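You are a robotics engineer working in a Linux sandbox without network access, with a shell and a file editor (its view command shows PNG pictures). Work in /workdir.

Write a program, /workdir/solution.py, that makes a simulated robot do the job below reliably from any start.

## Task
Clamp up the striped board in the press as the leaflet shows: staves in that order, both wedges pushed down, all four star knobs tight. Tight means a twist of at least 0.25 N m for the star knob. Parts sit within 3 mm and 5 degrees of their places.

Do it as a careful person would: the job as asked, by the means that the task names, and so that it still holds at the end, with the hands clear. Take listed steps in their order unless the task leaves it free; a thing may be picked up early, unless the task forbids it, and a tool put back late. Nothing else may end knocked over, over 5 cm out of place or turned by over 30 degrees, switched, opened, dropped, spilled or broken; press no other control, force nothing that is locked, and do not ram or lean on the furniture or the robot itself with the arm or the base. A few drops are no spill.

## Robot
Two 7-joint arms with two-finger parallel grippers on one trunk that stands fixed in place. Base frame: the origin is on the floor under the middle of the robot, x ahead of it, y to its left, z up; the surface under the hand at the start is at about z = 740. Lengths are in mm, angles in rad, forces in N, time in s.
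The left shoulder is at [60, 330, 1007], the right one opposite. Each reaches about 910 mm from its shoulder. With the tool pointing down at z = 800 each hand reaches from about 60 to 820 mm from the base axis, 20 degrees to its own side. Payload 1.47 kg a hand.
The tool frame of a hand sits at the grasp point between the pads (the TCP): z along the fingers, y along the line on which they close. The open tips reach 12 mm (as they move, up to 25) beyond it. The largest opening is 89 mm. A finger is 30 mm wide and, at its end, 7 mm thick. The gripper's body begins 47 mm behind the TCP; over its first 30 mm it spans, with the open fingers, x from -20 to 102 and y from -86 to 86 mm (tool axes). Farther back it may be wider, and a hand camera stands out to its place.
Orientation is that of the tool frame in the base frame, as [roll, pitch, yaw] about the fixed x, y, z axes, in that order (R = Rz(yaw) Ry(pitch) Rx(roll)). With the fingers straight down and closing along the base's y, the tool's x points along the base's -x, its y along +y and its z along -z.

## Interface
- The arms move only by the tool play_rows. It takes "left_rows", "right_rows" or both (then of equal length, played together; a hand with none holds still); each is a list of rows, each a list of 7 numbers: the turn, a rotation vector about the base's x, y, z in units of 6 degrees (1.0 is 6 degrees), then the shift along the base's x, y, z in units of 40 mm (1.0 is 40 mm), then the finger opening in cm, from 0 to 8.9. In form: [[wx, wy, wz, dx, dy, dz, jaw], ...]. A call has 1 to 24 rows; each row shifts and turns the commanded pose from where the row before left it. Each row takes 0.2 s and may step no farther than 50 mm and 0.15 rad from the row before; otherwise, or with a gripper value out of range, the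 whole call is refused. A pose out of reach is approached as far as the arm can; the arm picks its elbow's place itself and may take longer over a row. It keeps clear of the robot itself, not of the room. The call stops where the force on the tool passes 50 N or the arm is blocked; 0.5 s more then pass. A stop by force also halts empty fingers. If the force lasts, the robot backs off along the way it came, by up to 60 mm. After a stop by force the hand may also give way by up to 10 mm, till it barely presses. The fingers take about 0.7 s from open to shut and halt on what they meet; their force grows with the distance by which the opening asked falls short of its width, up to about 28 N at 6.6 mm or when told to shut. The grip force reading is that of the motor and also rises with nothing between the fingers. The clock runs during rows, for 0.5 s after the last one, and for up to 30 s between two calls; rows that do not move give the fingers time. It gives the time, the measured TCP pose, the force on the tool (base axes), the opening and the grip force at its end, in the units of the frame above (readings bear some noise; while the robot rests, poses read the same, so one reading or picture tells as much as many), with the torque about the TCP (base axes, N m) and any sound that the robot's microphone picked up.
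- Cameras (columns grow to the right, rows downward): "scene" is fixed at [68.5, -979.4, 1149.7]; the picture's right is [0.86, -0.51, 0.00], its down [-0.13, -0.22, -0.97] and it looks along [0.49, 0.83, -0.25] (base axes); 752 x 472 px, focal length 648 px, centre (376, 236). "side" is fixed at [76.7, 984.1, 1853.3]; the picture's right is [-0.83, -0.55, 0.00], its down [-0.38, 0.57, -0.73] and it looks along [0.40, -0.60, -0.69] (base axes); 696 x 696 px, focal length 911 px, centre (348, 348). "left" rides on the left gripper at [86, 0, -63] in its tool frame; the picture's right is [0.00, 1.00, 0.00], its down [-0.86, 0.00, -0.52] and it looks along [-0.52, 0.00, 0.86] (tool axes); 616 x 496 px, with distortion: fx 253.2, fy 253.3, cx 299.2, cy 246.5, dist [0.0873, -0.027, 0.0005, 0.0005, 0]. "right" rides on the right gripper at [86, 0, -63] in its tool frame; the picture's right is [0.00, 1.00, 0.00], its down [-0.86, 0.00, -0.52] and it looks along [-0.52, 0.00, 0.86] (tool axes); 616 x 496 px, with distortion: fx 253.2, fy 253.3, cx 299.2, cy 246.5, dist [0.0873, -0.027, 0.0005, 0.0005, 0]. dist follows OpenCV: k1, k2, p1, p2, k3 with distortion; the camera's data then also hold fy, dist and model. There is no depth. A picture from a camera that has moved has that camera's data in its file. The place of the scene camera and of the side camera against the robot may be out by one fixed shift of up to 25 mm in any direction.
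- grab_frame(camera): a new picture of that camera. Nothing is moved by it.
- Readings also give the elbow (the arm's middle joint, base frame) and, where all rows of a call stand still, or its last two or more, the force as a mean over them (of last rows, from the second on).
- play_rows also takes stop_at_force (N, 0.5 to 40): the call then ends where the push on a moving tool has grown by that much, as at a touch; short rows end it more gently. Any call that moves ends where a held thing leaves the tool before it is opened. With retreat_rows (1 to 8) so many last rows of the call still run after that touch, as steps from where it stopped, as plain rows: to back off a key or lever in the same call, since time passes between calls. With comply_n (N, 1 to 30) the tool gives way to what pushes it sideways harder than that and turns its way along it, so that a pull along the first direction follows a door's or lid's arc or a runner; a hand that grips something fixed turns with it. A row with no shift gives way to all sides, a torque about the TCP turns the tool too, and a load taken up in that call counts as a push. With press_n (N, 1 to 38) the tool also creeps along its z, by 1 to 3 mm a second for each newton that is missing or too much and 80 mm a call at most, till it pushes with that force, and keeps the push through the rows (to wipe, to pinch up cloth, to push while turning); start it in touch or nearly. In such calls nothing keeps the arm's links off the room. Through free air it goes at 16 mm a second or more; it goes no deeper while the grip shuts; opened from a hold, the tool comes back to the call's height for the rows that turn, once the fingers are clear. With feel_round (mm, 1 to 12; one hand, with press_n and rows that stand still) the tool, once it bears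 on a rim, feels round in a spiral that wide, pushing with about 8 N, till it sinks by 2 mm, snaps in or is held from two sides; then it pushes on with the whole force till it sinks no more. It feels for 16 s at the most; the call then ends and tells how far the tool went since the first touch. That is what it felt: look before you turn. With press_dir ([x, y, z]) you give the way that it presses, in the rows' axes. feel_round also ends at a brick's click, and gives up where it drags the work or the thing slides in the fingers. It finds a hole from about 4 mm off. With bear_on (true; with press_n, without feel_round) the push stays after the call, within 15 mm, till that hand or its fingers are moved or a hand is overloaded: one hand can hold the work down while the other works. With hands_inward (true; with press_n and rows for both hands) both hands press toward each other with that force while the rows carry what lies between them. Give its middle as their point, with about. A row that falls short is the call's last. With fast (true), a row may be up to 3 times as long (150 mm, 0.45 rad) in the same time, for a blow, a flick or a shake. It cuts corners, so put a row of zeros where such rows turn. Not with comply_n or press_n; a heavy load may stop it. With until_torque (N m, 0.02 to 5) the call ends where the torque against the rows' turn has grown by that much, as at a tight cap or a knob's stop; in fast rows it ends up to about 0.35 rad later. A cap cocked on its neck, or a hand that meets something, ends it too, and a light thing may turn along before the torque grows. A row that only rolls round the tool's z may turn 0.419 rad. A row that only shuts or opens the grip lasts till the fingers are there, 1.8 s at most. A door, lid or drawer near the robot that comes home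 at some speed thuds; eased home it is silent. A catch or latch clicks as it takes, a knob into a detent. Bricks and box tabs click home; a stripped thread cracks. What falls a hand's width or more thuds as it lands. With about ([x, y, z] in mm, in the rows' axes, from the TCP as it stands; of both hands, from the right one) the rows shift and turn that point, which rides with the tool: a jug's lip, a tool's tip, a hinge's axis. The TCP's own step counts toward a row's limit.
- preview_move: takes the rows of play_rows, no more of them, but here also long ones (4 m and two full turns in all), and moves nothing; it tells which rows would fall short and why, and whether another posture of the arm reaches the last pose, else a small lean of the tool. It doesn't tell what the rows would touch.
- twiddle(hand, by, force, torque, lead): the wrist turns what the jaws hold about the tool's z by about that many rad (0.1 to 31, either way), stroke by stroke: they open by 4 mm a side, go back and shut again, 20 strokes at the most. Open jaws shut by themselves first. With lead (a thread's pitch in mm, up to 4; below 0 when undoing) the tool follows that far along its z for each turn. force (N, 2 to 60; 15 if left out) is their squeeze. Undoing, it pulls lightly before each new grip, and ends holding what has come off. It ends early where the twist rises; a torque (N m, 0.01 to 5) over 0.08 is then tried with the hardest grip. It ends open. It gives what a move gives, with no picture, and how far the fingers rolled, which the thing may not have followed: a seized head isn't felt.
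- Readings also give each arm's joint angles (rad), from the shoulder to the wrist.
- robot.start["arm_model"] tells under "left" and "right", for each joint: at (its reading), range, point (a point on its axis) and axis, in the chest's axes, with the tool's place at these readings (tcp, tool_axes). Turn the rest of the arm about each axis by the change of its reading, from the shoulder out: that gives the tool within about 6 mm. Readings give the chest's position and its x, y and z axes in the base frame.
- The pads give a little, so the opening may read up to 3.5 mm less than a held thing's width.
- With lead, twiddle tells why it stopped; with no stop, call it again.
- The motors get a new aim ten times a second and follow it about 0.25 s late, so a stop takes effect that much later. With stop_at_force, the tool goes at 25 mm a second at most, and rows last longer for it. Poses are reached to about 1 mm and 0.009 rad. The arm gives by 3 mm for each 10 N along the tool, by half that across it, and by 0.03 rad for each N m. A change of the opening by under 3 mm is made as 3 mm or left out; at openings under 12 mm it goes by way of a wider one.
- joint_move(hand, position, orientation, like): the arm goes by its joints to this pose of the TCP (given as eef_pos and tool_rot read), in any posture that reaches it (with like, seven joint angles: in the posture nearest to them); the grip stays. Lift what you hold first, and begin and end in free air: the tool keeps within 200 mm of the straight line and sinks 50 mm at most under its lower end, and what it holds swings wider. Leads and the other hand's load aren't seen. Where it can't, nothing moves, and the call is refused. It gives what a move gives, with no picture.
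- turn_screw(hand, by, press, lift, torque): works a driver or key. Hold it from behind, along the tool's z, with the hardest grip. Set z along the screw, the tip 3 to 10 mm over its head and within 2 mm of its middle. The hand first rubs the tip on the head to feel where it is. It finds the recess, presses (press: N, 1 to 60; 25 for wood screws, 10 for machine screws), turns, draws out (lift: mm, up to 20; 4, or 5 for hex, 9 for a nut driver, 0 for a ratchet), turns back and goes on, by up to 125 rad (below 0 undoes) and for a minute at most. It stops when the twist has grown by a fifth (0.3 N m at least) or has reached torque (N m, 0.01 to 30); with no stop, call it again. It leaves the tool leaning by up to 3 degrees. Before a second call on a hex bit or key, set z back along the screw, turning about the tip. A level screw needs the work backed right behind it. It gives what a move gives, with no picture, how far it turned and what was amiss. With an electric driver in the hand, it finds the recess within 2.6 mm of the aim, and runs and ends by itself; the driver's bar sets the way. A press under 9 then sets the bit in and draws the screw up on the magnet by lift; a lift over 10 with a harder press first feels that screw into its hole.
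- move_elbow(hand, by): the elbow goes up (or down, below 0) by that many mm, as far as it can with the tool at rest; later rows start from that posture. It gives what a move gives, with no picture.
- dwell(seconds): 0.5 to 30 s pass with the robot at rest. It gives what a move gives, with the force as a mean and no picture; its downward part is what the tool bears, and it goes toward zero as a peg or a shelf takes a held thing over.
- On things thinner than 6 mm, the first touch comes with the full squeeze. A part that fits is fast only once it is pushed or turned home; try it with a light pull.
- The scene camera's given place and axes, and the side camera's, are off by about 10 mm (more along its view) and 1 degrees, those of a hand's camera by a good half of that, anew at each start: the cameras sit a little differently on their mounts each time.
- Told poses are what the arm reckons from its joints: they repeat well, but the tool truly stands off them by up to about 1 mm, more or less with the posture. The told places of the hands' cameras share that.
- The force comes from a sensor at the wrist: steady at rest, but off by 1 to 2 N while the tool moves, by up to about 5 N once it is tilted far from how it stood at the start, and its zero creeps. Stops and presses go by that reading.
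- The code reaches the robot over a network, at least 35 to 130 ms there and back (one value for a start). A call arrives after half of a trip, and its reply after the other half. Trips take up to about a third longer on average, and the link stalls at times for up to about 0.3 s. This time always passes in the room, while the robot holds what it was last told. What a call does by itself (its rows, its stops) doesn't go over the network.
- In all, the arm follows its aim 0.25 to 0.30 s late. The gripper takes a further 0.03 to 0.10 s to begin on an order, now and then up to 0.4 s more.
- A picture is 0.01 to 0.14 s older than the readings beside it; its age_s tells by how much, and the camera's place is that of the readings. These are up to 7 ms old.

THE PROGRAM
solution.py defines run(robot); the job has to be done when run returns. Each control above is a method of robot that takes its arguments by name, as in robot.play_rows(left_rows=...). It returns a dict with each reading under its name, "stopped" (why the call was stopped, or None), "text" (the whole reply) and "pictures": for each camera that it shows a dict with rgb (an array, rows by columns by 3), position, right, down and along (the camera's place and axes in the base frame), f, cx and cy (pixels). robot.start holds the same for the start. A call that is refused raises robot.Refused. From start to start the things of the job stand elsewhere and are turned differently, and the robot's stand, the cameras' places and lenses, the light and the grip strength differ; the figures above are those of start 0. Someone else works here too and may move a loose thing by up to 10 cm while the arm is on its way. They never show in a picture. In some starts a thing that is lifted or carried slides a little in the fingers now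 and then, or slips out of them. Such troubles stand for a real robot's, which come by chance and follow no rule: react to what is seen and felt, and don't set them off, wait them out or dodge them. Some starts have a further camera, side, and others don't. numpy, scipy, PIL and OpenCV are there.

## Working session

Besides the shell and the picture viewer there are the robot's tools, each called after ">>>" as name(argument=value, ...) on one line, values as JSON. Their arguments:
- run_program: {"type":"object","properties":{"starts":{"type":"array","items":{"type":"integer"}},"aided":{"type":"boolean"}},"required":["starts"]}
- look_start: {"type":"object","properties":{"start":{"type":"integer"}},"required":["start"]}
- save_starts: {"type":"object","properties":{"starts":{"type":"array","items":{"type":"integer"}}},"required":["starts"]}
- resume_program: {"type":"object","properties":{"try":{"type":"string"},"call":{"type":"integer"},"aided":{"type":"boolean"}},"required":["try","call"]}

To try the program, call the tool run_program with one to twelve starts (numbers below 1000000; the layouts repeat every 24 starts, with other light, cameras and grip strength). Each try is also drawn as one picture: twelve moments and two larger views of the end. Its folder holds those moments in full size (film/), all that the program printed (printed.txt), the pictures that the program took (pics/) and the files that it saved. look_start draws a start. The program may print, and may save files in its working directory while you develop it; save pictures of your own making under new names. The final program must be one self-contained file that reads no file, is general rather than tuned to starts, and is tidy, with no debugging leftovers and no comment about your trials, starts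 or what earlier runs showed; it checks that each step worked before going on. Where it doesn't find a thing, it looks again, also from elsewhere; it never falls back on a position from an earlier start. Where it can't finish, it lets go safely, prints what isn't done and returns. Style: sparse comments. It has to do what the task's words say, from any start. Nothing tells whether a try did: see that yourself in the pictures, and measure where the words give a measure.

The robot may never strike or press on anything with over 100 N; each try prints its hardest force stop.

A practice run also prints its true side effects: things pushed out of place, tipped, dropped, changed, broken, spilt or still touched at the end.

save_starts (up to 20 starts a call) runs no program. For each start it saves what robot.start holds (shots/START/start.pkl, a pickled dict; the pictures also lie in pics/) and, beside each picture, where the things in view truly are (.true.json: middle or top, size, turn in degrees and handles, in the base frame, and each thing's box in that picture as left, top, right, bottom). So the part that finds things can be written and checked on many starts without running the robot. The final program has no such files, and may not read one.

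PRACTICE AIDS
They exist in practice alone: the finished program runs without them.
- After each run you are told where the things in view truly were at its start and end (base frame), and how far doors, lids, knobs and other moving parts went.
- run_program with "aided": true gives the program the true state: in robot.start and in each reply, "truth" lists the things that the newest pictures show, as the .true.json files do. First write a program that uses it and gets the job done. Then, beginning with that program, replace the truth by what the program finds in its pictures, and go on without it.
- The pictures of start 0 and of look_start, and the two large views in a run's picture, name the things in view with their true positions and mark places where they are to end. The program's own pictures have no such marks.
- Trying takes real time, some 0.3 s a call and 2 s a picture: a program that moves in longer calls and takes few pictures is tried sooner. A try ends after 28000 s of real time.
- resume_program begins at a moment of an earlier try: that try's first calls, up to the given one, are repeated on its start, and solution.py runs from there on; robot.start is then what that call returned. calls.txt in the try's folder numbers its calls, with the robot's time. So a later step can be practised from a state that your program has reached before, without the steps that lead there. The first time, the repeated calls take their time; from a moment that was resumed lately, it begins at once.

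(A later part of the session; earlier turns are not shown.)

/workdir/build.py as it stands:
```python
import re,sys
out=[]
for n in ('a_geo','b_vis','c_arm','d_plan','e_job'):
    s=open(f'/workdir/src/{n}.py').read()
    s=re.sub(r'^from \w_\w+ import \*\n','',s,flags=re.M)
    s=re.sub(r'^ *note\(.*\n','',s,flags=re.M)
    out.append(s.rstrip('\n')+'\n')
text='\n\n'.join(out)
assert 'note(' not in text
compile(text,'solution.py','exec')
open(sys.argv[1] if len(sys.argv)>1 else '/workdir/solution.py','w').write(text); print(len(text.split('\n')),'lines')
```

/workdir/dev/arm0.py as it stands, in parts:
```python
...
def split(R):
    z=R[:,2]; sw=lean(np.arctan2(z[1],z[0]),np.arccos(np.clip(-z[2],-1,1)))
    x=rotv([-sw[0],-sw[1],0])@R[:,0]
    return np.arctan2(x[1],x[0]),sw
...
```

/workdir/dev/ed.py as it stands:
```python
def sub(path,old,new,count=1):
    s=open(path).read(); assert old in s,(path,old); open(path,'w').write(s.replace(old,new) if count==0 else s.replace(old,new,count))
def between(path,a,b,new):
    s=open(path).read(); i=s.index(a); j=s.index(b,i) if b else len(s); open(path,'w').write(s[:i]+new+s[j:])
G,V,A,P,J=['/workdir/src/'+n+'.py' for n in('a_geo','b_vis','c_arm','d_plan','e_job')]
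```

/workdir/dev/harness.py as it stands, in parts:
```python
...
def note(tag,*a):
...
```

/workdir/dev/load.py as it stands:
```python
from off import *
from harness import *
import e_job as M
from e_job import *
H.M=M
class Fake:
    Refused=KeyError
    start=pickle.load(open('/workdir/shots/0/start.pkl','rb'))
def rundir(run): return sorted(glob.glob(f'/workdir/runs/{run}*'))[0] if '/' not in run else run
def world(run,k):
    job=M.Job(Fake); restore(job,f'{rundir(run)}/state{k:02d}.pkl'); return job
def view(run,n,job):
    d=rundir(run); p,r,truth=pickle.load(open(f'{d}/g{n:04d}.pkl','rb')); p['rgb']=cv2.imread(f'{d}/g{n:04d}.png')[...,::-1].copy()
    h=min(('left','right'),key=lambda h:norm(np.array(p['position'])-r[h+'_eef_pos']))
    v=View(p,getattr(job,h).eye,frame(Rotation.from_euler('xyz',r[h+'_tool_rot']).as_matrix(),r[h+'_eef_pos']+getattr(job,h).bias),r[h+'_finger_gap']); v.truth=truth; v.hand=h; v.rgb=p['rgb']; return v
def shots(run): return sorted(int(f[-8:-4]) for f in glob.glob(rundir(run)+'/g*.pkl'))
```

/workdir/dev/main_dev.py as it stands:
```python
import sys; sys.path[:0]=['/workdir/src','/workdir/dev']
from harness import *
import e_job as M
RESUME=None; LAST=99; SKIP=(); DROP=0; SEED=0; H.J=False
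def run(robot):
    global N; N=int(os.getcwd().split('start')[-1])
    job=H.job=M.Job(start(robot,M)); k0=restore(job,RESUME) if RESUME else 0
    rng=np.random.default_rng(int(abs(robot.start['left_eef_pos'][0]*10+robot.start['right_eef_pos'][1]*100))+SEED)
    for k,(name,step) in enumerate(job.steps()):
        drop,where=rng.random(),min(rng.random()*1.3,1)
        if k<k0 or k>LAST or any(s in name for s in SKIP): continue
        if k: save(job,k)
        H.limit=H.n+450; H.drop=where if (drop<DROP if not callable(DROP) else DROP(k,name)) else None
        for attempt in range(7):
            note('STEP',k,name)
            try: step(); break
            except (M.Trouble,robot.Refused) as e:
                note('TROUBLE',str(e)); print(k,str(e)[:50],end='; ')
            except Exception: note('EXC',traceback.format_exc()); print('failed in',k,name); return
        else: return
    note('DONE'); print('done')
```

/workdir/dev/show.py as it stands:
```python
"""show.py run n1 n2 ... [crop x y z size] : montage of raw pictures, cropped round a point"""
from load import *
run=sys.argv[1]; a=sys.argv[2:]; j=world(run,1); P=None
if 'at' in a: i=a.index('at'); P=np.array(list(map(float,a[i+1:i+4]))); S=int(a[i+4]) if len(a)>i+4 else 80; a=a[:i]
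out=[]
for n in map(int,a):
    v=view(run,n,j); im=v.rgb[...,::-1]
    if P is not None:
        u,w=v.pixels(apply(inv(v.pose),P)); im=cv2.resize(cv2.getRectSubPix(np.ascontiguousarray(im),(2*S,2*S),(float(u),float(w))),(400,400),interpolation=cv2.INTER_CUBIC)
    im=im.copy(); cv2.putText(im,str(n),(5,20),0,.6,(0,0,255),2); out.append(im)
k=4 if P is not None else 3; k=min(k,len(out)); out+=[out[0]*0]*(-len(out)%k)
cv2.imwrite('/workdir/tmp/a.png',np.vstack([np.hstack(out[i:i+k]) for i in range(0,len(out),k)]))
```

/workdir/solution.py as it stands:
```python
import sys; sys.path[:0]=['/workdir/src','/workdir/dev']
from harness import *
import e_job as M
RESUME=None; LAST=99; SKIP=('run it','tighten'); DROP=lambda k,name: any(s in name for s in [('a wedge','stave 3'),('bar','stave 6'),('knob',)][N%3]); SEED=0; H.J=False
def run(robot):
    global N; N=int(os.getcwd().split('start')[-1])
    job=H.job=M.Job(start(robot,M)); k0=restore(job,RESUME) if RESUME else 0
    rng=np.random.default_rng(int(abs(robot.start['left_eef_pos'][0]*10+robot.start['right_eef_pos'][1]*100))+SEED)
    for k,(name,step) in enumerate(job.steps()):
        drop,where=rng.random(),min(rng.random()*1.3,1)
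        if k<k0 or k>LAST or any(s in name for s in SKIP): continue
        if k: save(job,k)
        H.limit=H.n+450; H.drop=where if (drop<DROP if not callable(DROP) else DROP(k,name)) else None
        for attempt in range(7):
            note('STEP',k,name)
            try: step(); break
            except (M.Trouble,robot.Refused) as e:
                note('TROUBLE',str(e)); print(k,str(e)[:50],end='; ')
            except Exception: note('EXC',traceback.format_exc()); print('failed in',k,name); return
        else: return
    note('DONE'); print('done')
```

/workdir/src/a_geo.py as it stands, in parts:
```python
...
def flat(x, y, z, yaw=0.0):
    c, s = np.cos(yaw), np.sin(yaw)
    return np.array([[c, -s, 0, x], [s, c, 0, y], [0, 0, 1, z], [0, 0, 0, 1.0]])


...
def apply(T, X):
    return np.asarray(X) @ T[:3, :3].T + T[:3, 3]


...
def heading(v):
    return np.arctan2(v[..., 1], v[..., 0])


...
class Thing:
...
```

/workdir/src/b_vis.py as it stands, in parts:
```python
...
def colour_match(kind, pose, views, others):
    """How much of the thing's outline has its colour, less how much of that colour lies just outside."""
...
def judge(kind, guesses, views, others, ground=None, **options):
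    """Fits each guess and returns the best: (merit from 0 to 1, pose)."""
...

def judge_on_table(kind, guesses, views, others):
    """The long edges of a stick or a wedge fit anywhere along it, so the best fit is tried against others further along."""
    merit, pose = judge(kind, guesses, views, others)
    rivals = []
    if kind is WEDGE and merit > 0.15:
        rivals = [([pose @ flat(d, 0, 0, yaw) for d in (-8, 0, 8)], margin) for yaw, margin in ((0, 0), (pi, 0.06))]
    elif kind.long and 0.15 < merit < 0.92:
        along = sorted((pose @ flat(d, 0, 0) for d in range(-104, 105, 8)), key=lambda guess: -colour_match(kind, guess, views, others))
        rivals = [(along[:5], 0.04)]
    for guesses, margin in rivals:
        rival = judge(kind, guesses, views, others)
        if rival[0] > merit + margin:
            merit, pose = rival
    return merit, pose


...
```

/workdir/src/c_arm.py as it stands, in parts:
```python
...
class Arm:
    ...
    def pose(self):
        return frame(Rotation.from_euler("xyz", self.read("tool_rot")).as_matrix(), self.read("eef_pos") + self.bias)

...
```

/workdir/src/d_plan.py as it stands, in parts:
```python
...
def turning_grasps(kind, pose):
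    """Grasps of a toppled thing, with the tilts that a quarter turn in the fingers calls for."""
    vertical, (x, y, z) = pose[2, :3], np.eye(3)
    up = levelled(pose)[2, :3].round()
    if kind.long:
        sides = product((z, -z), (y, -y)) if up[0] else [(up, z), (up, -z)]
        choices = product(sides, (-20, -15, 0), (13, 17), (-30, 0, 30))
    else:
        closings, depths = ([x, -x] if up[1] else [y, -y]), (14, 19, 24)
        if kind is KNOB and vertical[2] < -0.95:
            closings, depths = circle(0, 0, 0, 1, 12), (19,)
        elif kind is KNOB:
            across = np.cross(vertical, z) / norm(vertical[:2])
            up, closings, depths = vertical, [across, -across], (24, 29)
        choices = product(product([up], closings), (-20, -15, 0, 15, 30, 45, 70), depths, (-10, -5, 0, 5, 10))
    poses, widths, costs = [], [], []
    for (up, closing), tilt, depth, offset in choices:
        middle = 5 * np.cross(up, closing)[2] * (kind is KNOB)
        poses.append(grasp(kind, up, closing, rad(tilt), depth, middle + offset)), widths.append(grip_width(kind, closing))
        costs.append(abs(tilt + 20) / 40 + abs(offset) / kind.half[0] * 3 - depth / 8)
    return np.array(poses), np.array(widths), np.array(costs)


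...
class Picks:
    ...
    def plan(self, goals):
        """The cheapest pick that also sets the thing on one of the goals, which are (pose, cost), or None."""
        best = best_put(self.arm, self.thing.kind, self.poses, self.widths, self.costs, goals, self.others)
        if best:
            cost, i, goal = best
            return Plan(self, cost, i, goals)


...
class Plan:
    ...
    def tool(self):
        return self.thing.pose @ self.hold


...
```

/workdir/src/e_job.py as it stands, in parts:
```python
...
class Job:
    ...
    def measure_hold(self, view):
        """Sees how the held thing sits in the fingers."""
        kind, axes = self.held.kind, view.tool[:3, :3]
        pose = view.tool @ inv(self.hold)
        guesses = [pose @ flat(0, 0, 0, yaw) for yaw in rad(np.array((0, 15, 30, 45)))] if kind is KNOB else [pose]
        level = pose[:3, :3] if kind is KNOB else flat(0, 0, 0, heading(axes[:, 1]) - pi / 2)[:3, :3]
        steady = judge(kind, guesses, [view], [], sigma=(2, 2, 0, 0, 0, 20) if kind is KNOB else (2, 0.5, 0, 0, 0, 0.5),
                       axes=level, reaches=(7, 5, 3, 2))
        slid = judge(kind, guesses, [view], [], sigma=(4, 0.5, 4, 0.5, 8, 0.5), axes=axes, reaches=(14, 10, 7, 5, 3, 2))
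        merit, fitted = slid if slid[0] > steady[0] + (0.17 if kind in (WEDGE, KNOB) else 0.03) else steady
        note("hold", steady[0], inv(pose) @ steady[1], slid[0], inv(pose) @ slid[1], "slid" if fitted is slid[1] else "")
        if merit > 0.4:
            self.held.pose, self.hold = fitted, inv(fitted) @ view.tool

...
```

```bash
cd /workdir/dev; python - <<'EOF'
from load import *
for run,k,n,name,at in (('023_start185',1,68,'walnut',(721,50,769)),('023_start182',21,788,'knob',(795,195,820))):
    j=world(run,k); v=view(run,n,j); print([t for t in v.truth if name in t['name'] and norm(np.array(t['centre'])-at)<40])
EOF
sed -n '/STEP 2 /,/came down/p' ../runs/023_start169/log.txt | grep -v -e settle -e travel -e ' \. ' | sed 's/  */ /g' | cut -c1-170; timeout 100 python show.py 023_start182 788 at 795 195 815 60; cp ../tmp/a.png ../tmp/a1.png; python - <<'EOF'
import cv2,numpy as np,glob
ims=[cv2.imread(f) for f in ['/workdir/runs/023_start185/v0068.jpg','/workdir/runs/023_start182/v0788.jpg']+sorted(glob.glob('/workdir/runs/023_start169/v008*.jpg'))[-1:]]
cv2.imwrite('/workdir/tmp/a.png',cv2.resize(np.hstack(ims),None,fx=.7,fy=.7,interpolation=cv2.INTER_AREA))
EOF
```

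```text
[{'name': 'walnut stave', 'centre': [721.0, 48.0, 769.0], 'size': [220.0, 18.0, 22.0], 'yaw': 90.0, 'tilt': 0, 'foot_top_z': [758.0, 780.0]}]
[{'name': 'star knob', 'centre': [795.0, 195.0, 813.0], 'size': [38.0, 38.0, 22.0], 'yaw': -113.0, 'tilt': 180, 'foot_top_z': [802.0, 824.0]}]
 67 123.3 STEP 2 lay stave 2 (ash)
 67 123.3 plan left ash True 3.90 <599.1 415.8 751.0 | 0.0 0.0 93.5> <597.6 439.7 778.9 y93.5 t0.0> 52.00 <685.8 49.7 769.0 | 0.0 0.0 90.1>
 71 129.3 update walnut 0.92 <647.7 357.2 751.0 | 0.0 0.0 91.2> [ 0.5 -0.4 0. ]
 71 129.3 update ash 0.96 <599.5 415.8 751.0 | 0.0 0.0 93.5> [0.5 0.1 0. ]
 71 129.3 update padauk 0.93 <550.8 349.4 751.0 | 0.0 0.0 90.0> [ 0.1 -0.1 0. ]
 71 129.3 view v0071.jpg
 78 137.5 gap 30.00 30.00
 83 143.5 hold 0.64 <-1.0 0.0 -0.0 | 0.0 0.0 -0.3> 0.64 <-1.1 0.0 0.3 | -0.0 0.2 -0.3> 
 83 143.5 local press 0.70 331.45 <0.1 -0.2 0.0 | 0.0 0.0 -0.0>
 83 143.5 view v0083.jpg
 85 147.5 lower [ 0.2 -0.4 9.4]
 90 152.8 lower [ 0.6 -0.1 9.5]
 92 155.3 lower [-0.1 0. 9.4]
 94 158.1 lower [-0.1 -0.4 7.7]
 96 160.7 lower [ 0.1 -0.4 9.6]
 97 161.9 TROUBLE the stave came down on something
 97 161.9 STEP 2 lay stave 2 (ash)
 102 172.8 hold 0.43 <0.0 0.2 0.0 | -0.0 0.0 -0.0> 0.56 <0.0 0.1 0.9 | -0.0 1.5 0.1> slid
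 102 172.8 local press 0.75 31.68 <0.1 0.4 0.0 | 0.0 0.0 -0.1>
 102 172.8 view v0102.jpg
 106 178.6 lower [0.5 0.4 2.1]
 108 180.9 dropped ash <340.0 -210.0 751.0 | 0.0 0.0 -90.0>
 118 193.4 located ash 0.87 <340.1 -182.1 751.4 | -0.0 -0.0 90.3>
 118 193.4 view v0118.jpg
 118 193.4 plan left ash True 1.90 <340.1 -182.1 751.4 | -0.0 -0.0 90.3> <340.3 -206.1 769.3 y-89.7 t0.0> 52.00 <685.8 49.7 769.0 | 0.0 0.0 90.1>
 121 201.3 update walnut 0.87 <438.3 -277.5 751.0 | 0.0 0.0 77.4> [0.7 0. 0. ]
 121 201.3 update bar 0.97 <382.4 -24.3 751.0 | 0.0 0.0 155.4> [0.5 0.8 0. ]
 121 201.3 update ash 0.94 <340.0 -182.4 751.4 | -0.0 -0.0 90.3> [-0.1 -0.3 0. ]
 121 201.3 view v0121.jpg
 128 209.7 gap 30.00 30.00
 133 216.3 hold 0.51 <0.9 -0.2 0.0 | 0.0 -0.0 -0.2> 0.79 <0.4 -0.0 -3.2 | 0.0 2.7 0.0> slid
 133 216.3 local press 0.65 333.07 <0.3 -0.3 0.0 | 0.0 0.0 -0.1>
 133 216.3 view v0133.jpg
 138 223.9 lower [ 0.2 -0.1 0.4]
 145 239.1 pushed 0.12 [-0.5 -0.2 0.6]
 149 242.3 confirm ash 0.74 0.77 [ 0. -0.4 0.3] 0.02
 149 242.3 view v0149.jpg
 149 242.3 STEP 3 lay stave 3 (padauk)
 149 242.3 plan left padauk True 1.90 <550.8 349.4 751.0 | 0.0 0.0 90.0> <550.8 325.4 768.9 y-90.0 t0.0> 38.00 <662.8 49.7 769.0 | 0.0 0.0 90.1>
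 153 248.2 update walnut 0.94 <647.6 357.0 751.0 | 0.0 0.0 91.2> [-0.1 -0.3 0. ]
 153 248.2 update padauk 0.97 <550.6 349.1 751.0 | 0.0 0.0 90.0> [-0.2 -0.2 0. ]
 153 248.2 view v0153.jpg
 158 254.9 gap 16.00 16.00
 163 260.3 hold 0.95 <0.2 0.0 0.0 | -0.0 0.0 -0.1> 0.94 <0.2 0.0 -0.3 | -0.0 0.3 -0.0> 
 163 260.3 local press 0.61 372.50 <-0.1 -0.3 0.0 | 0.0 0.0 -0.2>
 163 260.3 view v0163.jpg
 165 265.1 lower [-0. 0.2 -0.2]
 175 280.9 pushed 0.12 [-1.1 -0.4 0.7]
 179 284.1 confirm padauk 0.83 0.84 [ 0.2 -0.2 0.4] 0.00
 179 284.1 view v0179.jpg
 179 284.1 STEP 4 lay stave 4 (walnut)
 179 284.1 plan left walnut True 1.90 <647.6 357.0 751.0 | 0.0 0.0 91.2> <648.1 333.0 769.0 y-88.8 t0.0> 40.00 <645.8 49.6 769.0 | 0.0 0.0 90.1>
 183 289.9 update walnut 0.96 <647.2 356.9 751.0 | 0.0 0.0 91.1> [-0.5 -0.1 0. ]
 183 289.9 update ash 0.85 <799.8 278.0 751.0 | 0.0 0.0 101.5> [ 0. -0.1 0. ]
 183 289.9 view v0183.jpg
 189 298.6 gap 18.00 18.00
 194 304.4 hold 0.80 <0.2 0.1 0.0 | 0.0 0.0 -0.0> 0.83 <0.2 0.1 0.1 | -0.0 -0.3 -0.1> 
 194 304.4 local press 0.66 379.95 <-0.8 -0.6 0.0 | 0.0 0.0 -0.2>
 194 304.4 view v0194.jpg
 199 312.3 lower [0.1 0.3 0.6]
 208 328.0 pushed 0.12 [-0.4 -0.4 0.7]
 212 331.2 confirm walnut 0.80 0.84 [ 0.1 -0.4 0.6] 0.02
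 212 331.2 view v0212.jpg
 212 331.2 STEP 5 lay stave 5 (padauk)
 212 331.2 plan left padauk True 1.90 <392.2 164.3 751.0 | 0.0 0.0 57.3> <379.3 144.1 768.9 y-122.7 t0.0> 38.00 <628.8 49.6 769.0 | 0.0 0.0 90.1>
 216 337.6 update padauk 0.95 <392.1 164.8 751.0 | 0.0 0.0 57.3> [-0.2 0.5 0. ]
 216 337.6 view v0216.jpg
 223 346.4 gap 16.00 16.00
 225 348.9 TROUBLE the padauk slipped out
 225 348.9 STEP 5 lay stave 5 (padauk)
 225 348.9 dropped padauk <391.8 165.3 847.6 | 0.1 -0.0 57.5>
 236 361.9 located padauk 0.94 <384.0 155.5 751.4 | -0.0 0.0 56.3>
 236 361.9 view v0236.jpg
 236 361.9 plan left padauk True 1.90 <384.0 155.5 751.4 | -0.0 0.0 56.3> <370.7 135.6 769.3 y-123.7 t0.0> 38.00 <628.8 49.6 769.0 | 0.0 0.0 90.1>
 241 373.2 update padauk 0.94 <384.3 155.9 751.4 | -0.0 0.0 56.4> [0.3 0.4 0. ]
 241 373.2 view v0241.jpg
 247 381.2 gap 16.00 16.00
 252 387.2 hold 0.92 <-0.1 0.1 -0.0 | -0.0 0.0 0.0> 0.92 <-0.6 0.1 -0.2 | -0.0 0.3 0.0> 
 252 387.2 local press 0.70 380.52 <-0.7 -0.4 0.0 | 0.0 0.0 -0.2>
 252 387.2 view v0252.jpg
 255 392.8 lower [0.1 0.3 0.5]
 265 408.3 pushed 0.02 [-1.3 -0.4 0.5]
 269 411.5 confirm padauk 0.71 0.83 [ 0.2 -0.6 0.2] 0.06
 269 411.5 view v0269.jpg
 269 411.5 STEP 6 lay stave 6 (ash)
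 269 411.5 plan left ash True 12.04 <799.8 278.0 751.0 | 0.0 0.0 101.5> <793.4 309.4 772.7 y-78.5 t40.0> 52.00 <605.8 49.6 769.0 | 0.0 0.0 90.1>
 273 416.8 update ash 0.93 <799.4 278.2 751.0 | 0.0 0.0 101.5> [-0.3 0.2 0. ]
 273 416.8 view v0273.jpg
 280 425.3 gap 30.00 30.00
 282 428.7 FORCED DROP 6
 284 433.0 TROUBLE the ash slipped out
 284 433.0 STEP 6 lay stave 6 (ash)
 284 433.0 dropped ash <599.1 50.3 846.3 | -0.2 0.0 89.9>
 294 444.8 located ash 0.88 <594.3 89.5 782.2 y-66.6 t12.9>
 294 444.8 view v0294.jpg
 294 444.8 plan left ash True 3.45 <594.3 89.5 782.2 y-66.6 t12.9> <599.6 67.5 801.8 y-66.6 t12.9> 52.00 <605.8 49.6 769.0 | 0.0 0.0 90.1>
 297 452.4 update ash 0.81 <594.1 89.1 782.2 y-66.6 t12.9> [-0.2 -0.3 0. ]
 297 452.4 view v0297.jpg
 302 459.8 gap 30.00 30.00
 307 464.9 hold 0.85 <-0.5 0.0 -0.0 | 0.0 0.0 -0.0> 0.86 <-0.5 -0.0 -0.1 | -0.0 0.2 -0.0> 
 307 464.9 local press 0.76 292.04 <-0.1 -0.2 0.0 | 0.0 0.0 -0.2>
 307 464.9 view v0307.jpg
 309 469.2 lower [0.5 0.2 0.1]
 319 485.2 pushed -0.08 [-0.6 -1.2 0.1]
 323 488.3 confirm ash 0.79 0.81 [0.2 0.3 0.3] 0.02
 323 488.3 view v0323.jpg
 323 488.3 STEP 7 lay stave 7 (walnut)
 323 488.3 plan left walnut True 8.22 <438.3 -277.5 751.0 | 0.0 0.0 77.4> <438.7 -275.3 781.2 y-102.6 t20.0> 40.00 <581.8 49.5 769.0 | 0.0 0.0 90.1>
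 327 494.6 update walnut 0.90 <437.8 -276.9 751.0 | 0.0 0.0 77.4> [-0.4 0.6 0. ]
 327 494.6 view v0327.jpg
 332 501.5 gap 18.00 18.00
 337 507.9 hold 0.85 <0.0 0.0 0.0 | 0.0 -0.0 -0.4> 0.83 <0.4 0.0 -0.1 | 0.0 0.5 -0.4> 
 337 507.9 local press 0.79 257.20 <0.0 0.1 0.0 | 0.0 0.0 -0.2>
 337 507.9 view v0337.jpg
 340 513.0 lower [ 1.1 -0.4 0.3]
 348 526.7 pushed -0.18 [-0.8 -0.6 0.5]
 352 529.9 confirm walnut 0.83 0.85 [ 0.2 -0.3 0.6] 0.01
 352 529.9 view v0352.jpg
 352 529.9 STEP 8 set a wedge
 352 529.9 plan right wedge True 2.87 <801.7 -433.5 765.0 | 0.0 0.0 -41.2> <799.0 -431.2 796.1 y-41.2 t16.0> 46.00 <567.9 7.5 783.0 | 0.0 0.0 0.1>
 357 542.0 update holder 0.78 <634.3 -364.1 750.0 | 0.0 0.0 10.0> [0.4 0.3 0. ]
 357 542.0 update wedge 0.94 <801.9 -433.6 765.0 | 0.0 0.0 -40.6> [ 0.2 -0. 0. ]
 357 542.0 update knob 0.87 <721.6 -384.1 771.0 | 0.0 0.0 39.7> [-0.2 0.1 0. ]
 357 542.0 view v0357.jpg
 362 548.7 gap 24.00 24.00
 367 555.6 hold 0.75 <0.8 0.2 -0.0 | -0.0 0.0 0.0> 0.85 <-1.9 -0.1 -6.7 | 0.0 -0.7 0.0> 
 367 555.6 local press 0.92 233.50 <-0.5 0.6 0.0 | 0.0 0.0 0.1>
 367 555.6 view v0367.jpg
 370 562.5 felt <1.0 0.3 0.0 | 0.0 0.0 0.1>
 373 567.6 lower [-0.1 -0. -0. ]
 374 570.4 wedge [-0.1 0.3 4.6]
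 378 573.9 confirm wedge 0.87 0.93 [0.5 0.3 1.3] 0.02
 378 573.9 view v0378.jpg
 378 573.9 STEP 9 set a wedge
 378 573.9 plan right wedge False 25.20 <912.9 -244.9 765.0 | 0.0 0.0 -119.4> <905.1 -245.0 786.0 y0.6 t40.0> 60.00 <430.0 60.0 765.0 | 0.0 0.0 -0.0>
 381 579.1 update wedge 0.94 <913.4 -244.6 765.0 | 0.0 0.0 60.3> [0.5 0.3 0. ]
 381 579.1 view v0381.jpg
 381 579.1 plan right wedge False 25.35 <913.4 -244.6 765.0 | 0.0 0.0 60.3> <905.6 -244.7 786.0 y0.3 t40.0> 60.00 <430.0 60.0 765.0 | 0.0 0.0 0.0>
 384 581.6 update wedge 0.95 <913.3 -244.6 765.0 | 0.0 0.0 -119.2> [-0.1 0.1 0. ]
 384 581.6 view v0384.jpg
 384 581.6 plan right wedge False 25.31 <913.3 -244.6 765.0 | 0.0 0.0 -119.2> <905.6 -244.7 786.0 y0.8 t40.0> 60.00 <430.0 60.0 765.0 | 0.0 0.0 -0.0>
 387 584.2 update wedge 0.95 <913.3 -244.6 765.0 | 0.0 0.0 60.9> [0. 0. 0.]
 387 584.2 view v0387.jpg
 387 584.2 plan right wedge False 25.31 <913.3 -244.6 765.0 | 0.0 0.0 60.9> <905.6 -244.7 786.0 y0.9 t40.0> 60.00 <430.0 60.0 765.0 | 0.0 0.0 -0.0>
 390 586.7 update wedge 0.95 <913.3 -244.6 765.0 | 0.0 0.0 60.9> [ 0. -0. 0.]
 390 586.7 view v0390.jpg
 395 594.0 gap 39.50 39.71
 400 602.0 hold 0.91 <-0.1 -0.4 0.0 | -0.0 0.0 0.1> 0.83 <-0.5 0.1 -2.8 | -0.9 -0.6 0.1> 
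 400 602.0 local press 0.88 316.78 <0.6 0.8 0.0 | 0.0 0.0 0.1>
 400 602.0 view v0400.jpg
 406 609.8 lower [-0.4 -0.3 3. ]
 408 612.1 dropped wedge <430.0 60.0 765.0 | 0.0 0.0 -0.0>
 418 624.5 located wedge 0.96 <429.6 60.9 764.1 | 0.0 0.0 -179.0>
 418 624.5 view v0418.jpg
 418 624.5 plan right wedge True 1.04 <429.6 60.9 764.1 | 0.0 0.0 -179.0> <429.6 60.9 792.0 y-179.0 t0.0> 46.00 <567.7 91.5 783.0 | 0.0 0.0 0.1>
 421 630.9 update bar 0.99 <382.6 -25.6 751.0 | 0.0 0.0 155.8> [ 0.3 -1.4 0. ]
 421 630.9 update wedge 0.90 <429.2 60.5 764.1 | 0.0 0.0 -178.9> [-0.4 -0.5 0. ]
 421 630.9 view v0421.jpg
 427 638.4 gap 24.00 24.00
 433 647.9 hold 0.77 <-1.1 0.1 0.0 | 0.0 -0.0 0.0> 0.92 <-1.3 0.1 0.7 | 0.0 -1.3 0.0> 
 433 647.9 local press 0.92 200.03 <0.3 -0.6 0.0 | 0.0 0.0 -0.0>
 433 647.9 view v0433.jpg
 436 653.8 felt <-0.7 -0.5 0.0 | 0.0 0.0 -0.0>
 441 660.8 lower [-0. -0.3 -0.5]
 442 663.4 wedge [ 0.1 -0.2 -0.1]
 446 666.8 confirm wedge 0.73 0.90 [ 0.1 -0.8 0.1] 0.03
 446 666.8 view v0446.jpg
 446 666.8 STEP 10 push the wedges down
 449 673.0 touch -0.80 [ 0.5 -0.3 0.4]
 450 677.0 pressed -1.00 [ 0.6 -0.7 0.7]
 455 684.7 touch -0.60 [ 0.6 -0.6 -0.2]
 456 689.2 pressed -0.80 [ 0.2 -0.8 1.8]
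 463 698.4 touch -1.00 [ 0.4 -0.2 0.5]
 464 702.5 pressed -1.00 [ 0.6 -0.4 -0.4]
 471 712.0 touch -0.90 [ 0.5 -0.5 0.1]
 472 716.6 pressed -0.60 [ 0.8 -0.6 0.3]
 473 717.7 STEP 11 lay a bar
 473 717.7 plan right bar True 1.20 <701.9 -159.3 751.0 | 0.0 0.0 41.5> <719.9 -143.4 768.9 y41.5 t0.0> 52.00 <646.9 -45.4 791.0 | 0.0 0.0 0.1>
 476 721.4 update bar 0.95 <701.9 -159.1 751.0 | 0.0 0.0 41.6> [-0.1 0.2 0. ]
 476 721.4 view v0476.jpg
 482 728.7 gap 30.00 30.00
 484 731.0 FORCED DROP 1
 486 733.9 TROUBLE the bar slipped out
 486 733.9 STEP 11 lay a bar
 486 733.9 dropped bar <673.1 -103.3 840.4 | 0.1 -0.3 20.9>
 496 746.9 located bar 0.97 <710.3 -170.0 751.3 | -0.0 0.0 11.7>
 496 746.9 view v0496.jpg
 496 746.9 plan right bar True 1.52 <710.3 -170.0 751.3 | -0.0 0.0 11.7> <733.8 -165.1 769.2 y11.7 t0.0> 52.00 <646.9 -45.4 791.0 | 0.0 0.0 0.1>
 499 753.6 update bar 0.96 <710.4 -170.2 751.3 | -0.0 0.0 11.6> [ 0.1 -0.2 0. ]
 499 753.6 view v0499.jpg
 505 761.1 gap 30.00 30.00
 510 766.2 hold 0.86 <-0.1 0.1 0.0 | 0.0 -0.0 0.1> 0.88 <0.2 0.1 0.3 | -0.0 0.2 0.1> 
 510 766.2 local press 0.88 135.79 <-0.3 0.1 0.0 | 0.0 0.0 0.1>
 510 766.2 view v0510.jpg
 512 772.6 lower [ 0.3 -0.3 0.2]
 516 776.0 confirm bar 0.85 0.95 [ 0.8 -0.4 0.4] 0.00
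 516 776.0 view v0516.jpg
 516 776.0 STEP 12 lay a bar
 516 776.0 plan left bar True 2.00 <382.6 -25.6 751.0 | 0.0 0.0 155.8> <404.5 -35.5 768.9 y-24.2 t0.0> 52.00 <646.6 144.6 791.0 | 0.0 0.0 0.1>
 521 789.7 update bar 0.98 <382.4 -24.4 751.0 | 0.0 0.0 155.5> [-0.2 1.2 0. ]
 521 789.7 view v0521.jpg
 526 796.2 gap 30.00 30.00
 528 798.5 FORCED DROP 4
 530 802.4 TROUBLE the bar slipped out
 530 802.4 STEP 12 lay a bar
 530 802.4 dropped bar <558.4 88.3 841.0 | 0.1 -0.1 171.5>
 540 814.9 located bar 0.96 <504.8 67.6 780.6 | -34.0 11.5 160.9>
 540 814.9 view v0540.jpg
 540 814.9 plan left bar True 4.27 <504.8 67.6 780.6 | -34.0 11.5 160.9> <498.7 54.8 801.6 y-23.4 t49.4> 52.00 <646.6 144.6 791.0 | 0.0 0.0 0.1>
 543 822.4 update bar 0.91 <504.3 67.2 780.6 | -34.0 11.5 160.9> [-0.5 -0.4 0. ]
 543 822.4 view v0543.jpg
 547 828.1 gap 30.00 30.00
 552 834.1 hold 0.97 <0.1 0.0 0.0 | -0.0 -0.0 0.0> 0.97 <-0.0 0.0 -0.2 | -0.0 -0.0 0.0> 
 552 834.1 local press 0.93 95.04 <-0.2 -0.4 0.0 | 0.0 0.0 -0.1>
 552 834.1 view v0552.jpg
 554 840.3 lower [0.8 0. 0.9]
 558 843.7 confirm bar 0.89 0.95 [1.1 0.1 0.7] 0.00
 558 843.7 view v0558.jpg
 558 843.7 STEP 13 put on a front knob
 558 843.7 plan right knob True 0.22 <721.6 -384.1 771.0 | 0.0 0.0 39.7> <721.6 -384.1 788.2 y-40.3 t0.0> 58.00 <548.9 -45.5 828.0 | 0.0 0.0 0.1>
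 562 853.5 update holder 0.77 <634.5 -364.3 750.0 | 0.0 0.0 10.1> [ 0.2 -0.2 0. ]
 562 853.5 update knob 0.88 <640.3 -327.3 771.0 | 0.0 0.0 39.8> [-0.1 0.3 0. ]
 562 853.5 update knob 0.85 <652.6 -396.6 771.0 | 0.0 0.0 40.1> [-0.1 0. 0. ]
 562 853.5 update knob 0.87 <721.8 -384.2 771.0 | 0.0 0.0 40.0> [ 0.2 -0.1 0. ]
 562 853.5 update knob 0.86 <709.5 -315.0 771.0 | 0.0 0.0 -19.9> [0. 0.3 0. ]
 562 853.5 view v0562.jpg
 569 862.4 gap 36.80 38.00
 575 872.1 hold 0.89 <0.1 0.2 0.0 | 0.0 0.0 58.9> 0.88 <0.1 0.4 -0.1 | -0.2 -0.0 -0.1> 
 575 872.1 local press 0.90 303.60 <-1.0 0.4 0.0 | 0.0 0.0 0.1>
 575 872.1 view v0575.jpg
 579 878.4 lower [ 0.4 -0.1 2.6]
 579 878.4 started <-181.4 -95.2 80.6 | -0.1 -0.4 -81.2>
 583 881.5 knob 0.84 <-181.3 -95.3 79.8 | 0.0 0.0 39.1> 80.30
 583 881.5 view v0583.jpg
 583 881.5 STEP 15 put on a back knob
 583 881.5 plan right knob True 1.64 <709.5 -315.0 771.0 | 0.0 0.0 -19.9> <709.5 -311.7 790.8 y-89.9 t12.0> 58.00 <744.9 -45.2 828.0 | 0.0 0.0 0.1>
 587 891.2 update holder 0.80 <634.8 -364.6 750.0 | 0.0 0.0 10.2> [ 0.3 -0.3 0. ]
 587 891.2 update knob 0.82 <640.6 -327.7 771.0 | 0.0 0.0 40.1> [ 0.3 -0.4 0. ]
 587 891.2 update knob 0.77 <653.0 -396.9 771.0 | 0.0 0.0 40.1> [ 0.4 -0.3 0. ]
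 587 891.2 update knob 0.86 <709.8 -315.4 771.0 | 0.0 0.0 -19.9> [ 0.3 -0.4 0. ]
 587 891.2 view v0587.jpg
 594 900.1 gap 36.80 38.00
 600 908.9 hold 0.81 <-0.1 0.7 0.0 | -0.0 0.0 0.4> 0.81 <-0.1 0.7 -0.1 | -0.3 -0.1 0.0> 
 600 908.9 local press 0.90 190.92 <-0.8 0.0 0.0 | 0.0 0.0 0.1>
 600 908.9 view v0600.jpg
 602 913.2 lower [-0.3 -0.3 2.2]
 602 913.2 started <14.1 -95.3 80.2 | -0.2 0.2 100.3>
 606 917.1 knob 0.76 <14.9 -95.1 81.2 | 0.0 0.0 40.6> 80.30
 606 917.1 view v0606.jpg
 606 917.1 STEP 19 put on a front knob
 606 917.1 plan right knob True -0.55 <653.0 -396.9 771.0 | 0.0 0.0 40.1> <653.0 -396.9 788.2 y60.1 t0.0> 58.00 <548.6 144.5 828.0 | 0.0 0.0 0.1>
 609 922.0 update holder 0.88 <634.3 -363.2 750.0 | 0.0 0.0 10.2> [-0.5 1.4 0. ]
 609 922.0 update knob 0.79 <640.1 -326.6 771.0 | 0.0 0.0 40.5> [-0.6 1.1 0. ]
 609 922.0 update knob 0.85 <652.6 -395.8 771.0 | 0.0 0.0 40.2> [-0.4 1.1 0. ]
 609 922.0 view v0609.jpg
 614 929.4 gap 36.80 38.00
 617 935.7 TROUBLE the knob slipped out
 617 935.7 STEP 19 put on a front knob
 617 935.7 dropped knob <408.7 -33.0 841.6 | 0.3 0.1 121.8>
 628 948.8 located knob 0.84 <395.4 -131.8 753.9 | 17.1 47.5 179.3>
 628 948.8 view v0628.jpg
 628 948.8 plan right knob False 0.34 <395.4 -131.8 753.9 | 17.1 47.5 179.3> <388.5 -128.8 782.7 y156.6 t20.0> 58.00 <430.0 30.0 751.0 | 0.0 0.0 0.0>
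 633 964.0 update knob 0.83 <395.5 -131.6 753.9 | 17.1 47.5 179.5> [0.1 0.2 0. ]
 633 964.0 view v0633.jpg
 638 971.9 gap 36.50 38.00
 643 977.2 hold 0.75 <-0.7 0.3 -0.0 | 0.0 0.0 0.8> 0.77 <-0.3 0.2 0.6 | -0.4 -1.5 0.0> 
 643 977.2 local press 0.87 129.10 <0.5 0.3 0.0 | 0.0 0.0 0.0>
 643 977.2 view v0643.jpg
 646 982.3 lower [0.2 0.5 2. ]
 648 984.7 plan right knob True -0.55 <640.1 -326.6 771.0 | 0.0 0.0 40.5> <640.1 -326.6 788.2 y-59.5 t0.0> 58.00 <548.6 144.5 828.0 | 0.0 0.0 0.1>
 653 994.6 update holder 0.87 <635.0 -364.4 750.0 | 0.0 0.0 10.2> [ 0.7 -1.2 0. ]
 653 994.6 update knob 0.86 <641.0 -327.6 771.0 | 0.0 0.0 40.1> [ 1. -0.9 0. ]
 653 994.6 view v0653.jpg
 658 1001.4 gap 36.80 38.00
 664 1014.1 hold 0.82 <0.3 0.9 0.0 | 0.0 0.0 0.1> 0.82 <0.3 0.7 0.2 | 0.1 -0.0 0.0> 
 664 1014.1 local press 0.82 353.30 <0.2 0.1 0.0 | 0.0 0.0 0.1>
 664 1014.1 view v0664.jpg
 669 1021.5 lower [ 0.4 -0. 2.3]
 669 1021.5 started <-180.6 94.6 80.3 | -0.0 -0.1 -109.7>
 673 1024.6 knob 0.76 <-181.0 94.6 80.5 | 0.0 0.0 10.6> 80.30
 673 1024.6 view v0673.jpg
 673 1024.6 STEP 21 put on a back knob
 673 1024.6 plan left knob True 1.54 <430.0 30.0 751.0 | 0.0 0.0 170.8> <429.4 28.1 770.0 y70.8 t8.0> 58.00 <744.6 144.8 828.0 | 0.0 0.0 0.1>
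 678 1038.0 update knob 0.82 <428.8 30.3 751.0 | 0.0 0.0 170.6> [-1.2 0.3 0. ]
 678 1038.0 view v0678.jpg
 684 1045.7 gap 36.80 38.00
 689 1051.6 hold 0.80 <-0.0 0.2 0.0 | 0.0 0.0 0.2> 0.80 <-0.0 0.2 0.0 | 0.0 -0.0 0.0> 
 689 1051.6 local press 0.87 238.69 <-0.6 -0.5 0.0 | 0.0 0.0 -0.2>
 689 1051.6 view v0689.jpg
 692 1056.8 lower [-0.2 -0. 2.7]
 692 1056.8 started <14.6 94.3 80.7 | 0.1 0.3 130.0>
 696 1060.0 knob 0.79 <15.2 94.8 81.2 | 0.0 0.0 11.2> 80.30
 696 1060.0 view v0696.jpg
 696 1060.0 STEP 25 clear the hands
 697 1064.7 DONE
```

View /workdir/tmp/a.png

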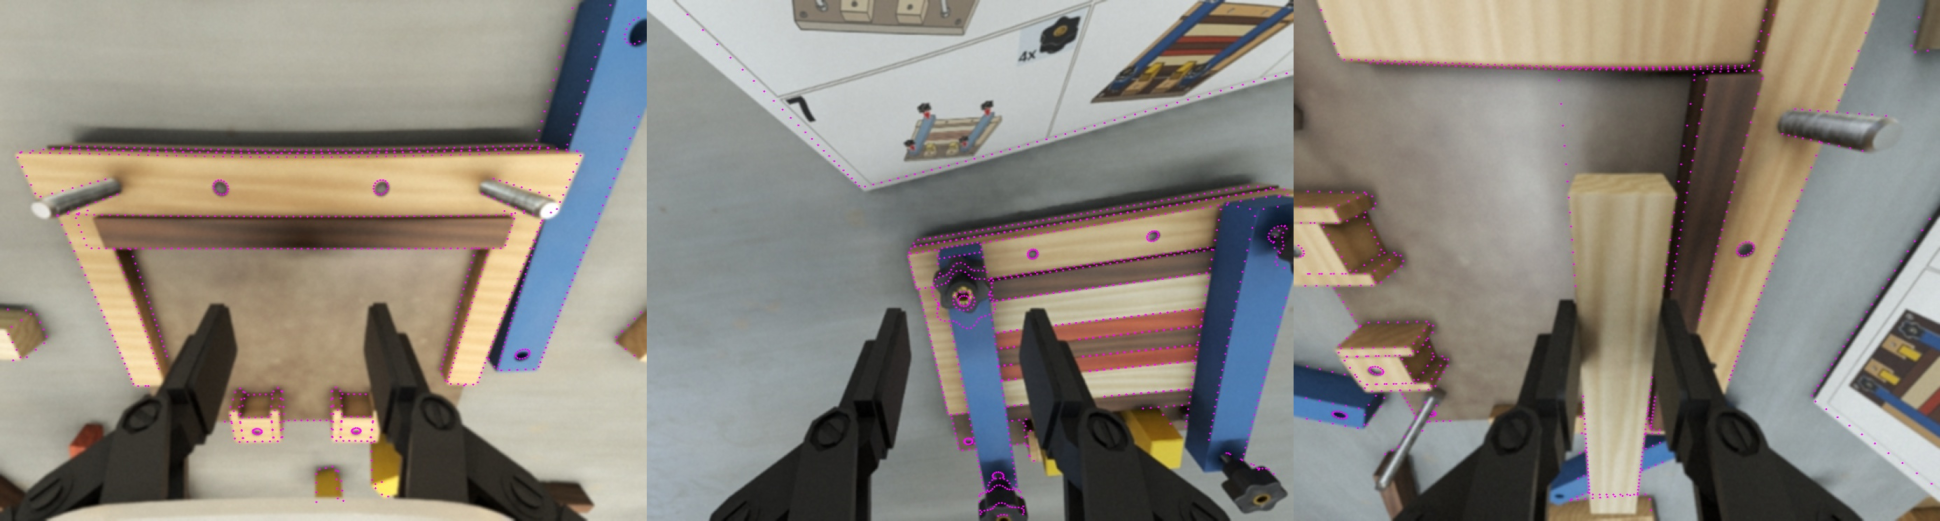

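```bash
cd /workdir/dev; cat t_hold.py
```

```text
"""hold measurement against the truth, for sticks"""
from load import *
K={k.name:k for k in STOCK}
for d in [d for a in sys.argv[1:] for d in sorted(glob.glob(f'/workdir/runs/{a}*'))]:
    run=os.path.basename(d); out=[]; first=False
    for l in open(d+'/log.txt'):
        w=l.split()
        if w[2]=='STEP': k=int(w[3])
        if w[2]=='plan': kind=K[w[4]]; final=w[5]=='True'
        if w[2]=='update' and 'kind' in dir() and w[3]==kind.name: pass
        if w[2]=='gap': first=True
        if w[2]=='hold' and first and kind.long and final:
            first=False; job=world(run,k); v=view(run,int(w[0]),job)
            c=min([t for t in v.truth if kind.name in t['name']],key=lambda t:norm(t['centre']-v.tool[:3,3])); c0=np.array(c['centre'])
            P=flat(*c0,heading(v.tool[:3,1])-pi/2); errs=[]
            for dx in (0,12,-25,60):
                job.held=Thing(kind,P@flat(dx,0,0)); job.hold=inv(job.held.pose)@v.tool; job.measure_hold(v); errs.append(apply(inv(P),job.held.at)[0])
            out.append('%s%s'%(kind.name[0],'/'.join('%.0f'%e for e in errs)))
    print(run[4:],*out,flush=True)
```

```bash
cd /workdir/dev; cat > t_hold.py <<'EOF'
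"""hold measurement against the truth, for sticks"""
from load import *
K={k.name:k for k in STOCK}; E=[]; bad=[]
for d in [d for a in sys.argv[1:] for d in sorted(glob.glob(f'/workdir/runs/{a}*'))]:
    run=os.path.basename(d); out=[]; first=False
    for l in open(d+'/log.txt'):
        w=l.split()
        if len(w)<4: continue
        if w[2]=='STEP': k=int(w[3])
        if w[2]=='plan': kind=K[w[4]]; final=w[5]=='True'
        if w[2]=='gap': first=True
        if w[2]=='hold' and first and kind.long and final:
            first=False; job=world(run,k); v=view(run,int(w[0]),job)
            c=min([t for t in v.truth if kind.name in t['name']],key=lambda t:norm(t['centre']-v.tool[:3,3]),default=None)
            if c is None or c.get('tilt',0)%180>1: continue
            P=flat(*c['centre'],heading(v.tool[:3,1])-pi/2); errs=[]
            for dx in (0,12,-12,28,-28):
                job.held=Thing(kind,P@flat(dx,0,0)); job.hold=inv(job.held.pose)@v.tool; job.measure_hold(v); errs.append(apply(inv(P),job.held.at)[0])
            E.append(errs)
            if abs(errs[0])>2.5: bad.append('%s:%s:%s:%.0f'%(run[-3:],w[0],kind.name,errs[0]))
print(len(E),(abs(np.array(E))>2.5).sum(0),bad)
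EOF
timeout 560 python t_hold.py 023 022 > ../tmp/h_a.txt & python - <<'EOF'
import time; time.sleep(8)
from ed import *
sub(J,'''        slid = judge(kind, guesses, [view], [], sigma=(4, 0.5, 4, 0.5, 8, 0.5)''','''        if kind.long:
            guesses += further_along(kind, pose, [view], [])[:2]
        slid = judge(kind, guesses, [view], [], sigma=(4, 0.5, 4, 0.5, 8, 0.5)''')
sub(V,'''        along = sorted((pose @ flat(d, 0, 0) for d in range(-104, 105, 8)), key=lambda guess: -colour_match(kind, guess, views, others))
        rivals = [(along[:5], 0.04)]
''','''        rivals = [(further_along(kind, pose, views, others)[:5], 0.04)]
''')
sub(V,'''def judge_on_table(''','''def further_along(kind, pose, views, others):
    """Poses along a stick's length, those that match its colour best first."""
    return sorted((pose @ flat(d, 0, 0) for d in range(-104, 105, 8)), key=lambda guess: -colour_match(kind, guess, views, others))


def judge_on_table(''')
EOF
timeout 550 python t_hold.py 023 022 > ../tmp/h_b.txt; wait; cat ../tmp/h_a.txt ../tmp/h_b.txt
```

```text
210 [  0 210 176 210 210] []
210 [  3 129 107 134 115] ['183:503:bar:-16', '183:619:bar:-15', '183:861:bar:-7']
```

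```bash
cd /workdir/dev; python - <<'EOF'
from ed import *
sub(J,'''        if kind.long:
            guesses += further_along(kind, pose, [view], [])[:2]
''','')
sub(V,'''        rivals = [(further_along(kind, pose, views, others)[:5], 0.04)]
''','''        along = sorted((pose @ flat(d, 0, 0) for d in range(-104, 105, 8)), key=lambda guess: -colour_match(kind, guess, views, others))
        rivals = [(along[:5], 0.04)]
''')
between(V,"def further_along(","def judge_on_table(","")
EOF
cd ..; python build.py; wc solution.py; cp solution.py tmp/solution_v2.py; sed "s/^        H.limit=H.n+450;/        H.limit=H.n+450; flip(job,k);/" dev/main_dev.py > solution.py; cat >> solution.py <<'EOF'
def flip(job,k):
    if k==8+N%2 and N%4<2:
        pick=job.pick
        def once(plan):
            ok=pick(plan)
            if ok and plan.final and plan.tool[2,2]<-0.95:
                job.pick=pick; job.hold=M.flat(0,0,0,M.pi)@job.hold; job.held.pose=job.held.pose@M.flat(0,0,0,M.pi); note('FORCED FLIP')
            return ok
        if not hasattr(job,'flipped'): job.pick=once; job.flipped=1
EOF
```

```text
1963 lines
 1962 12664 98370 solution.py
```

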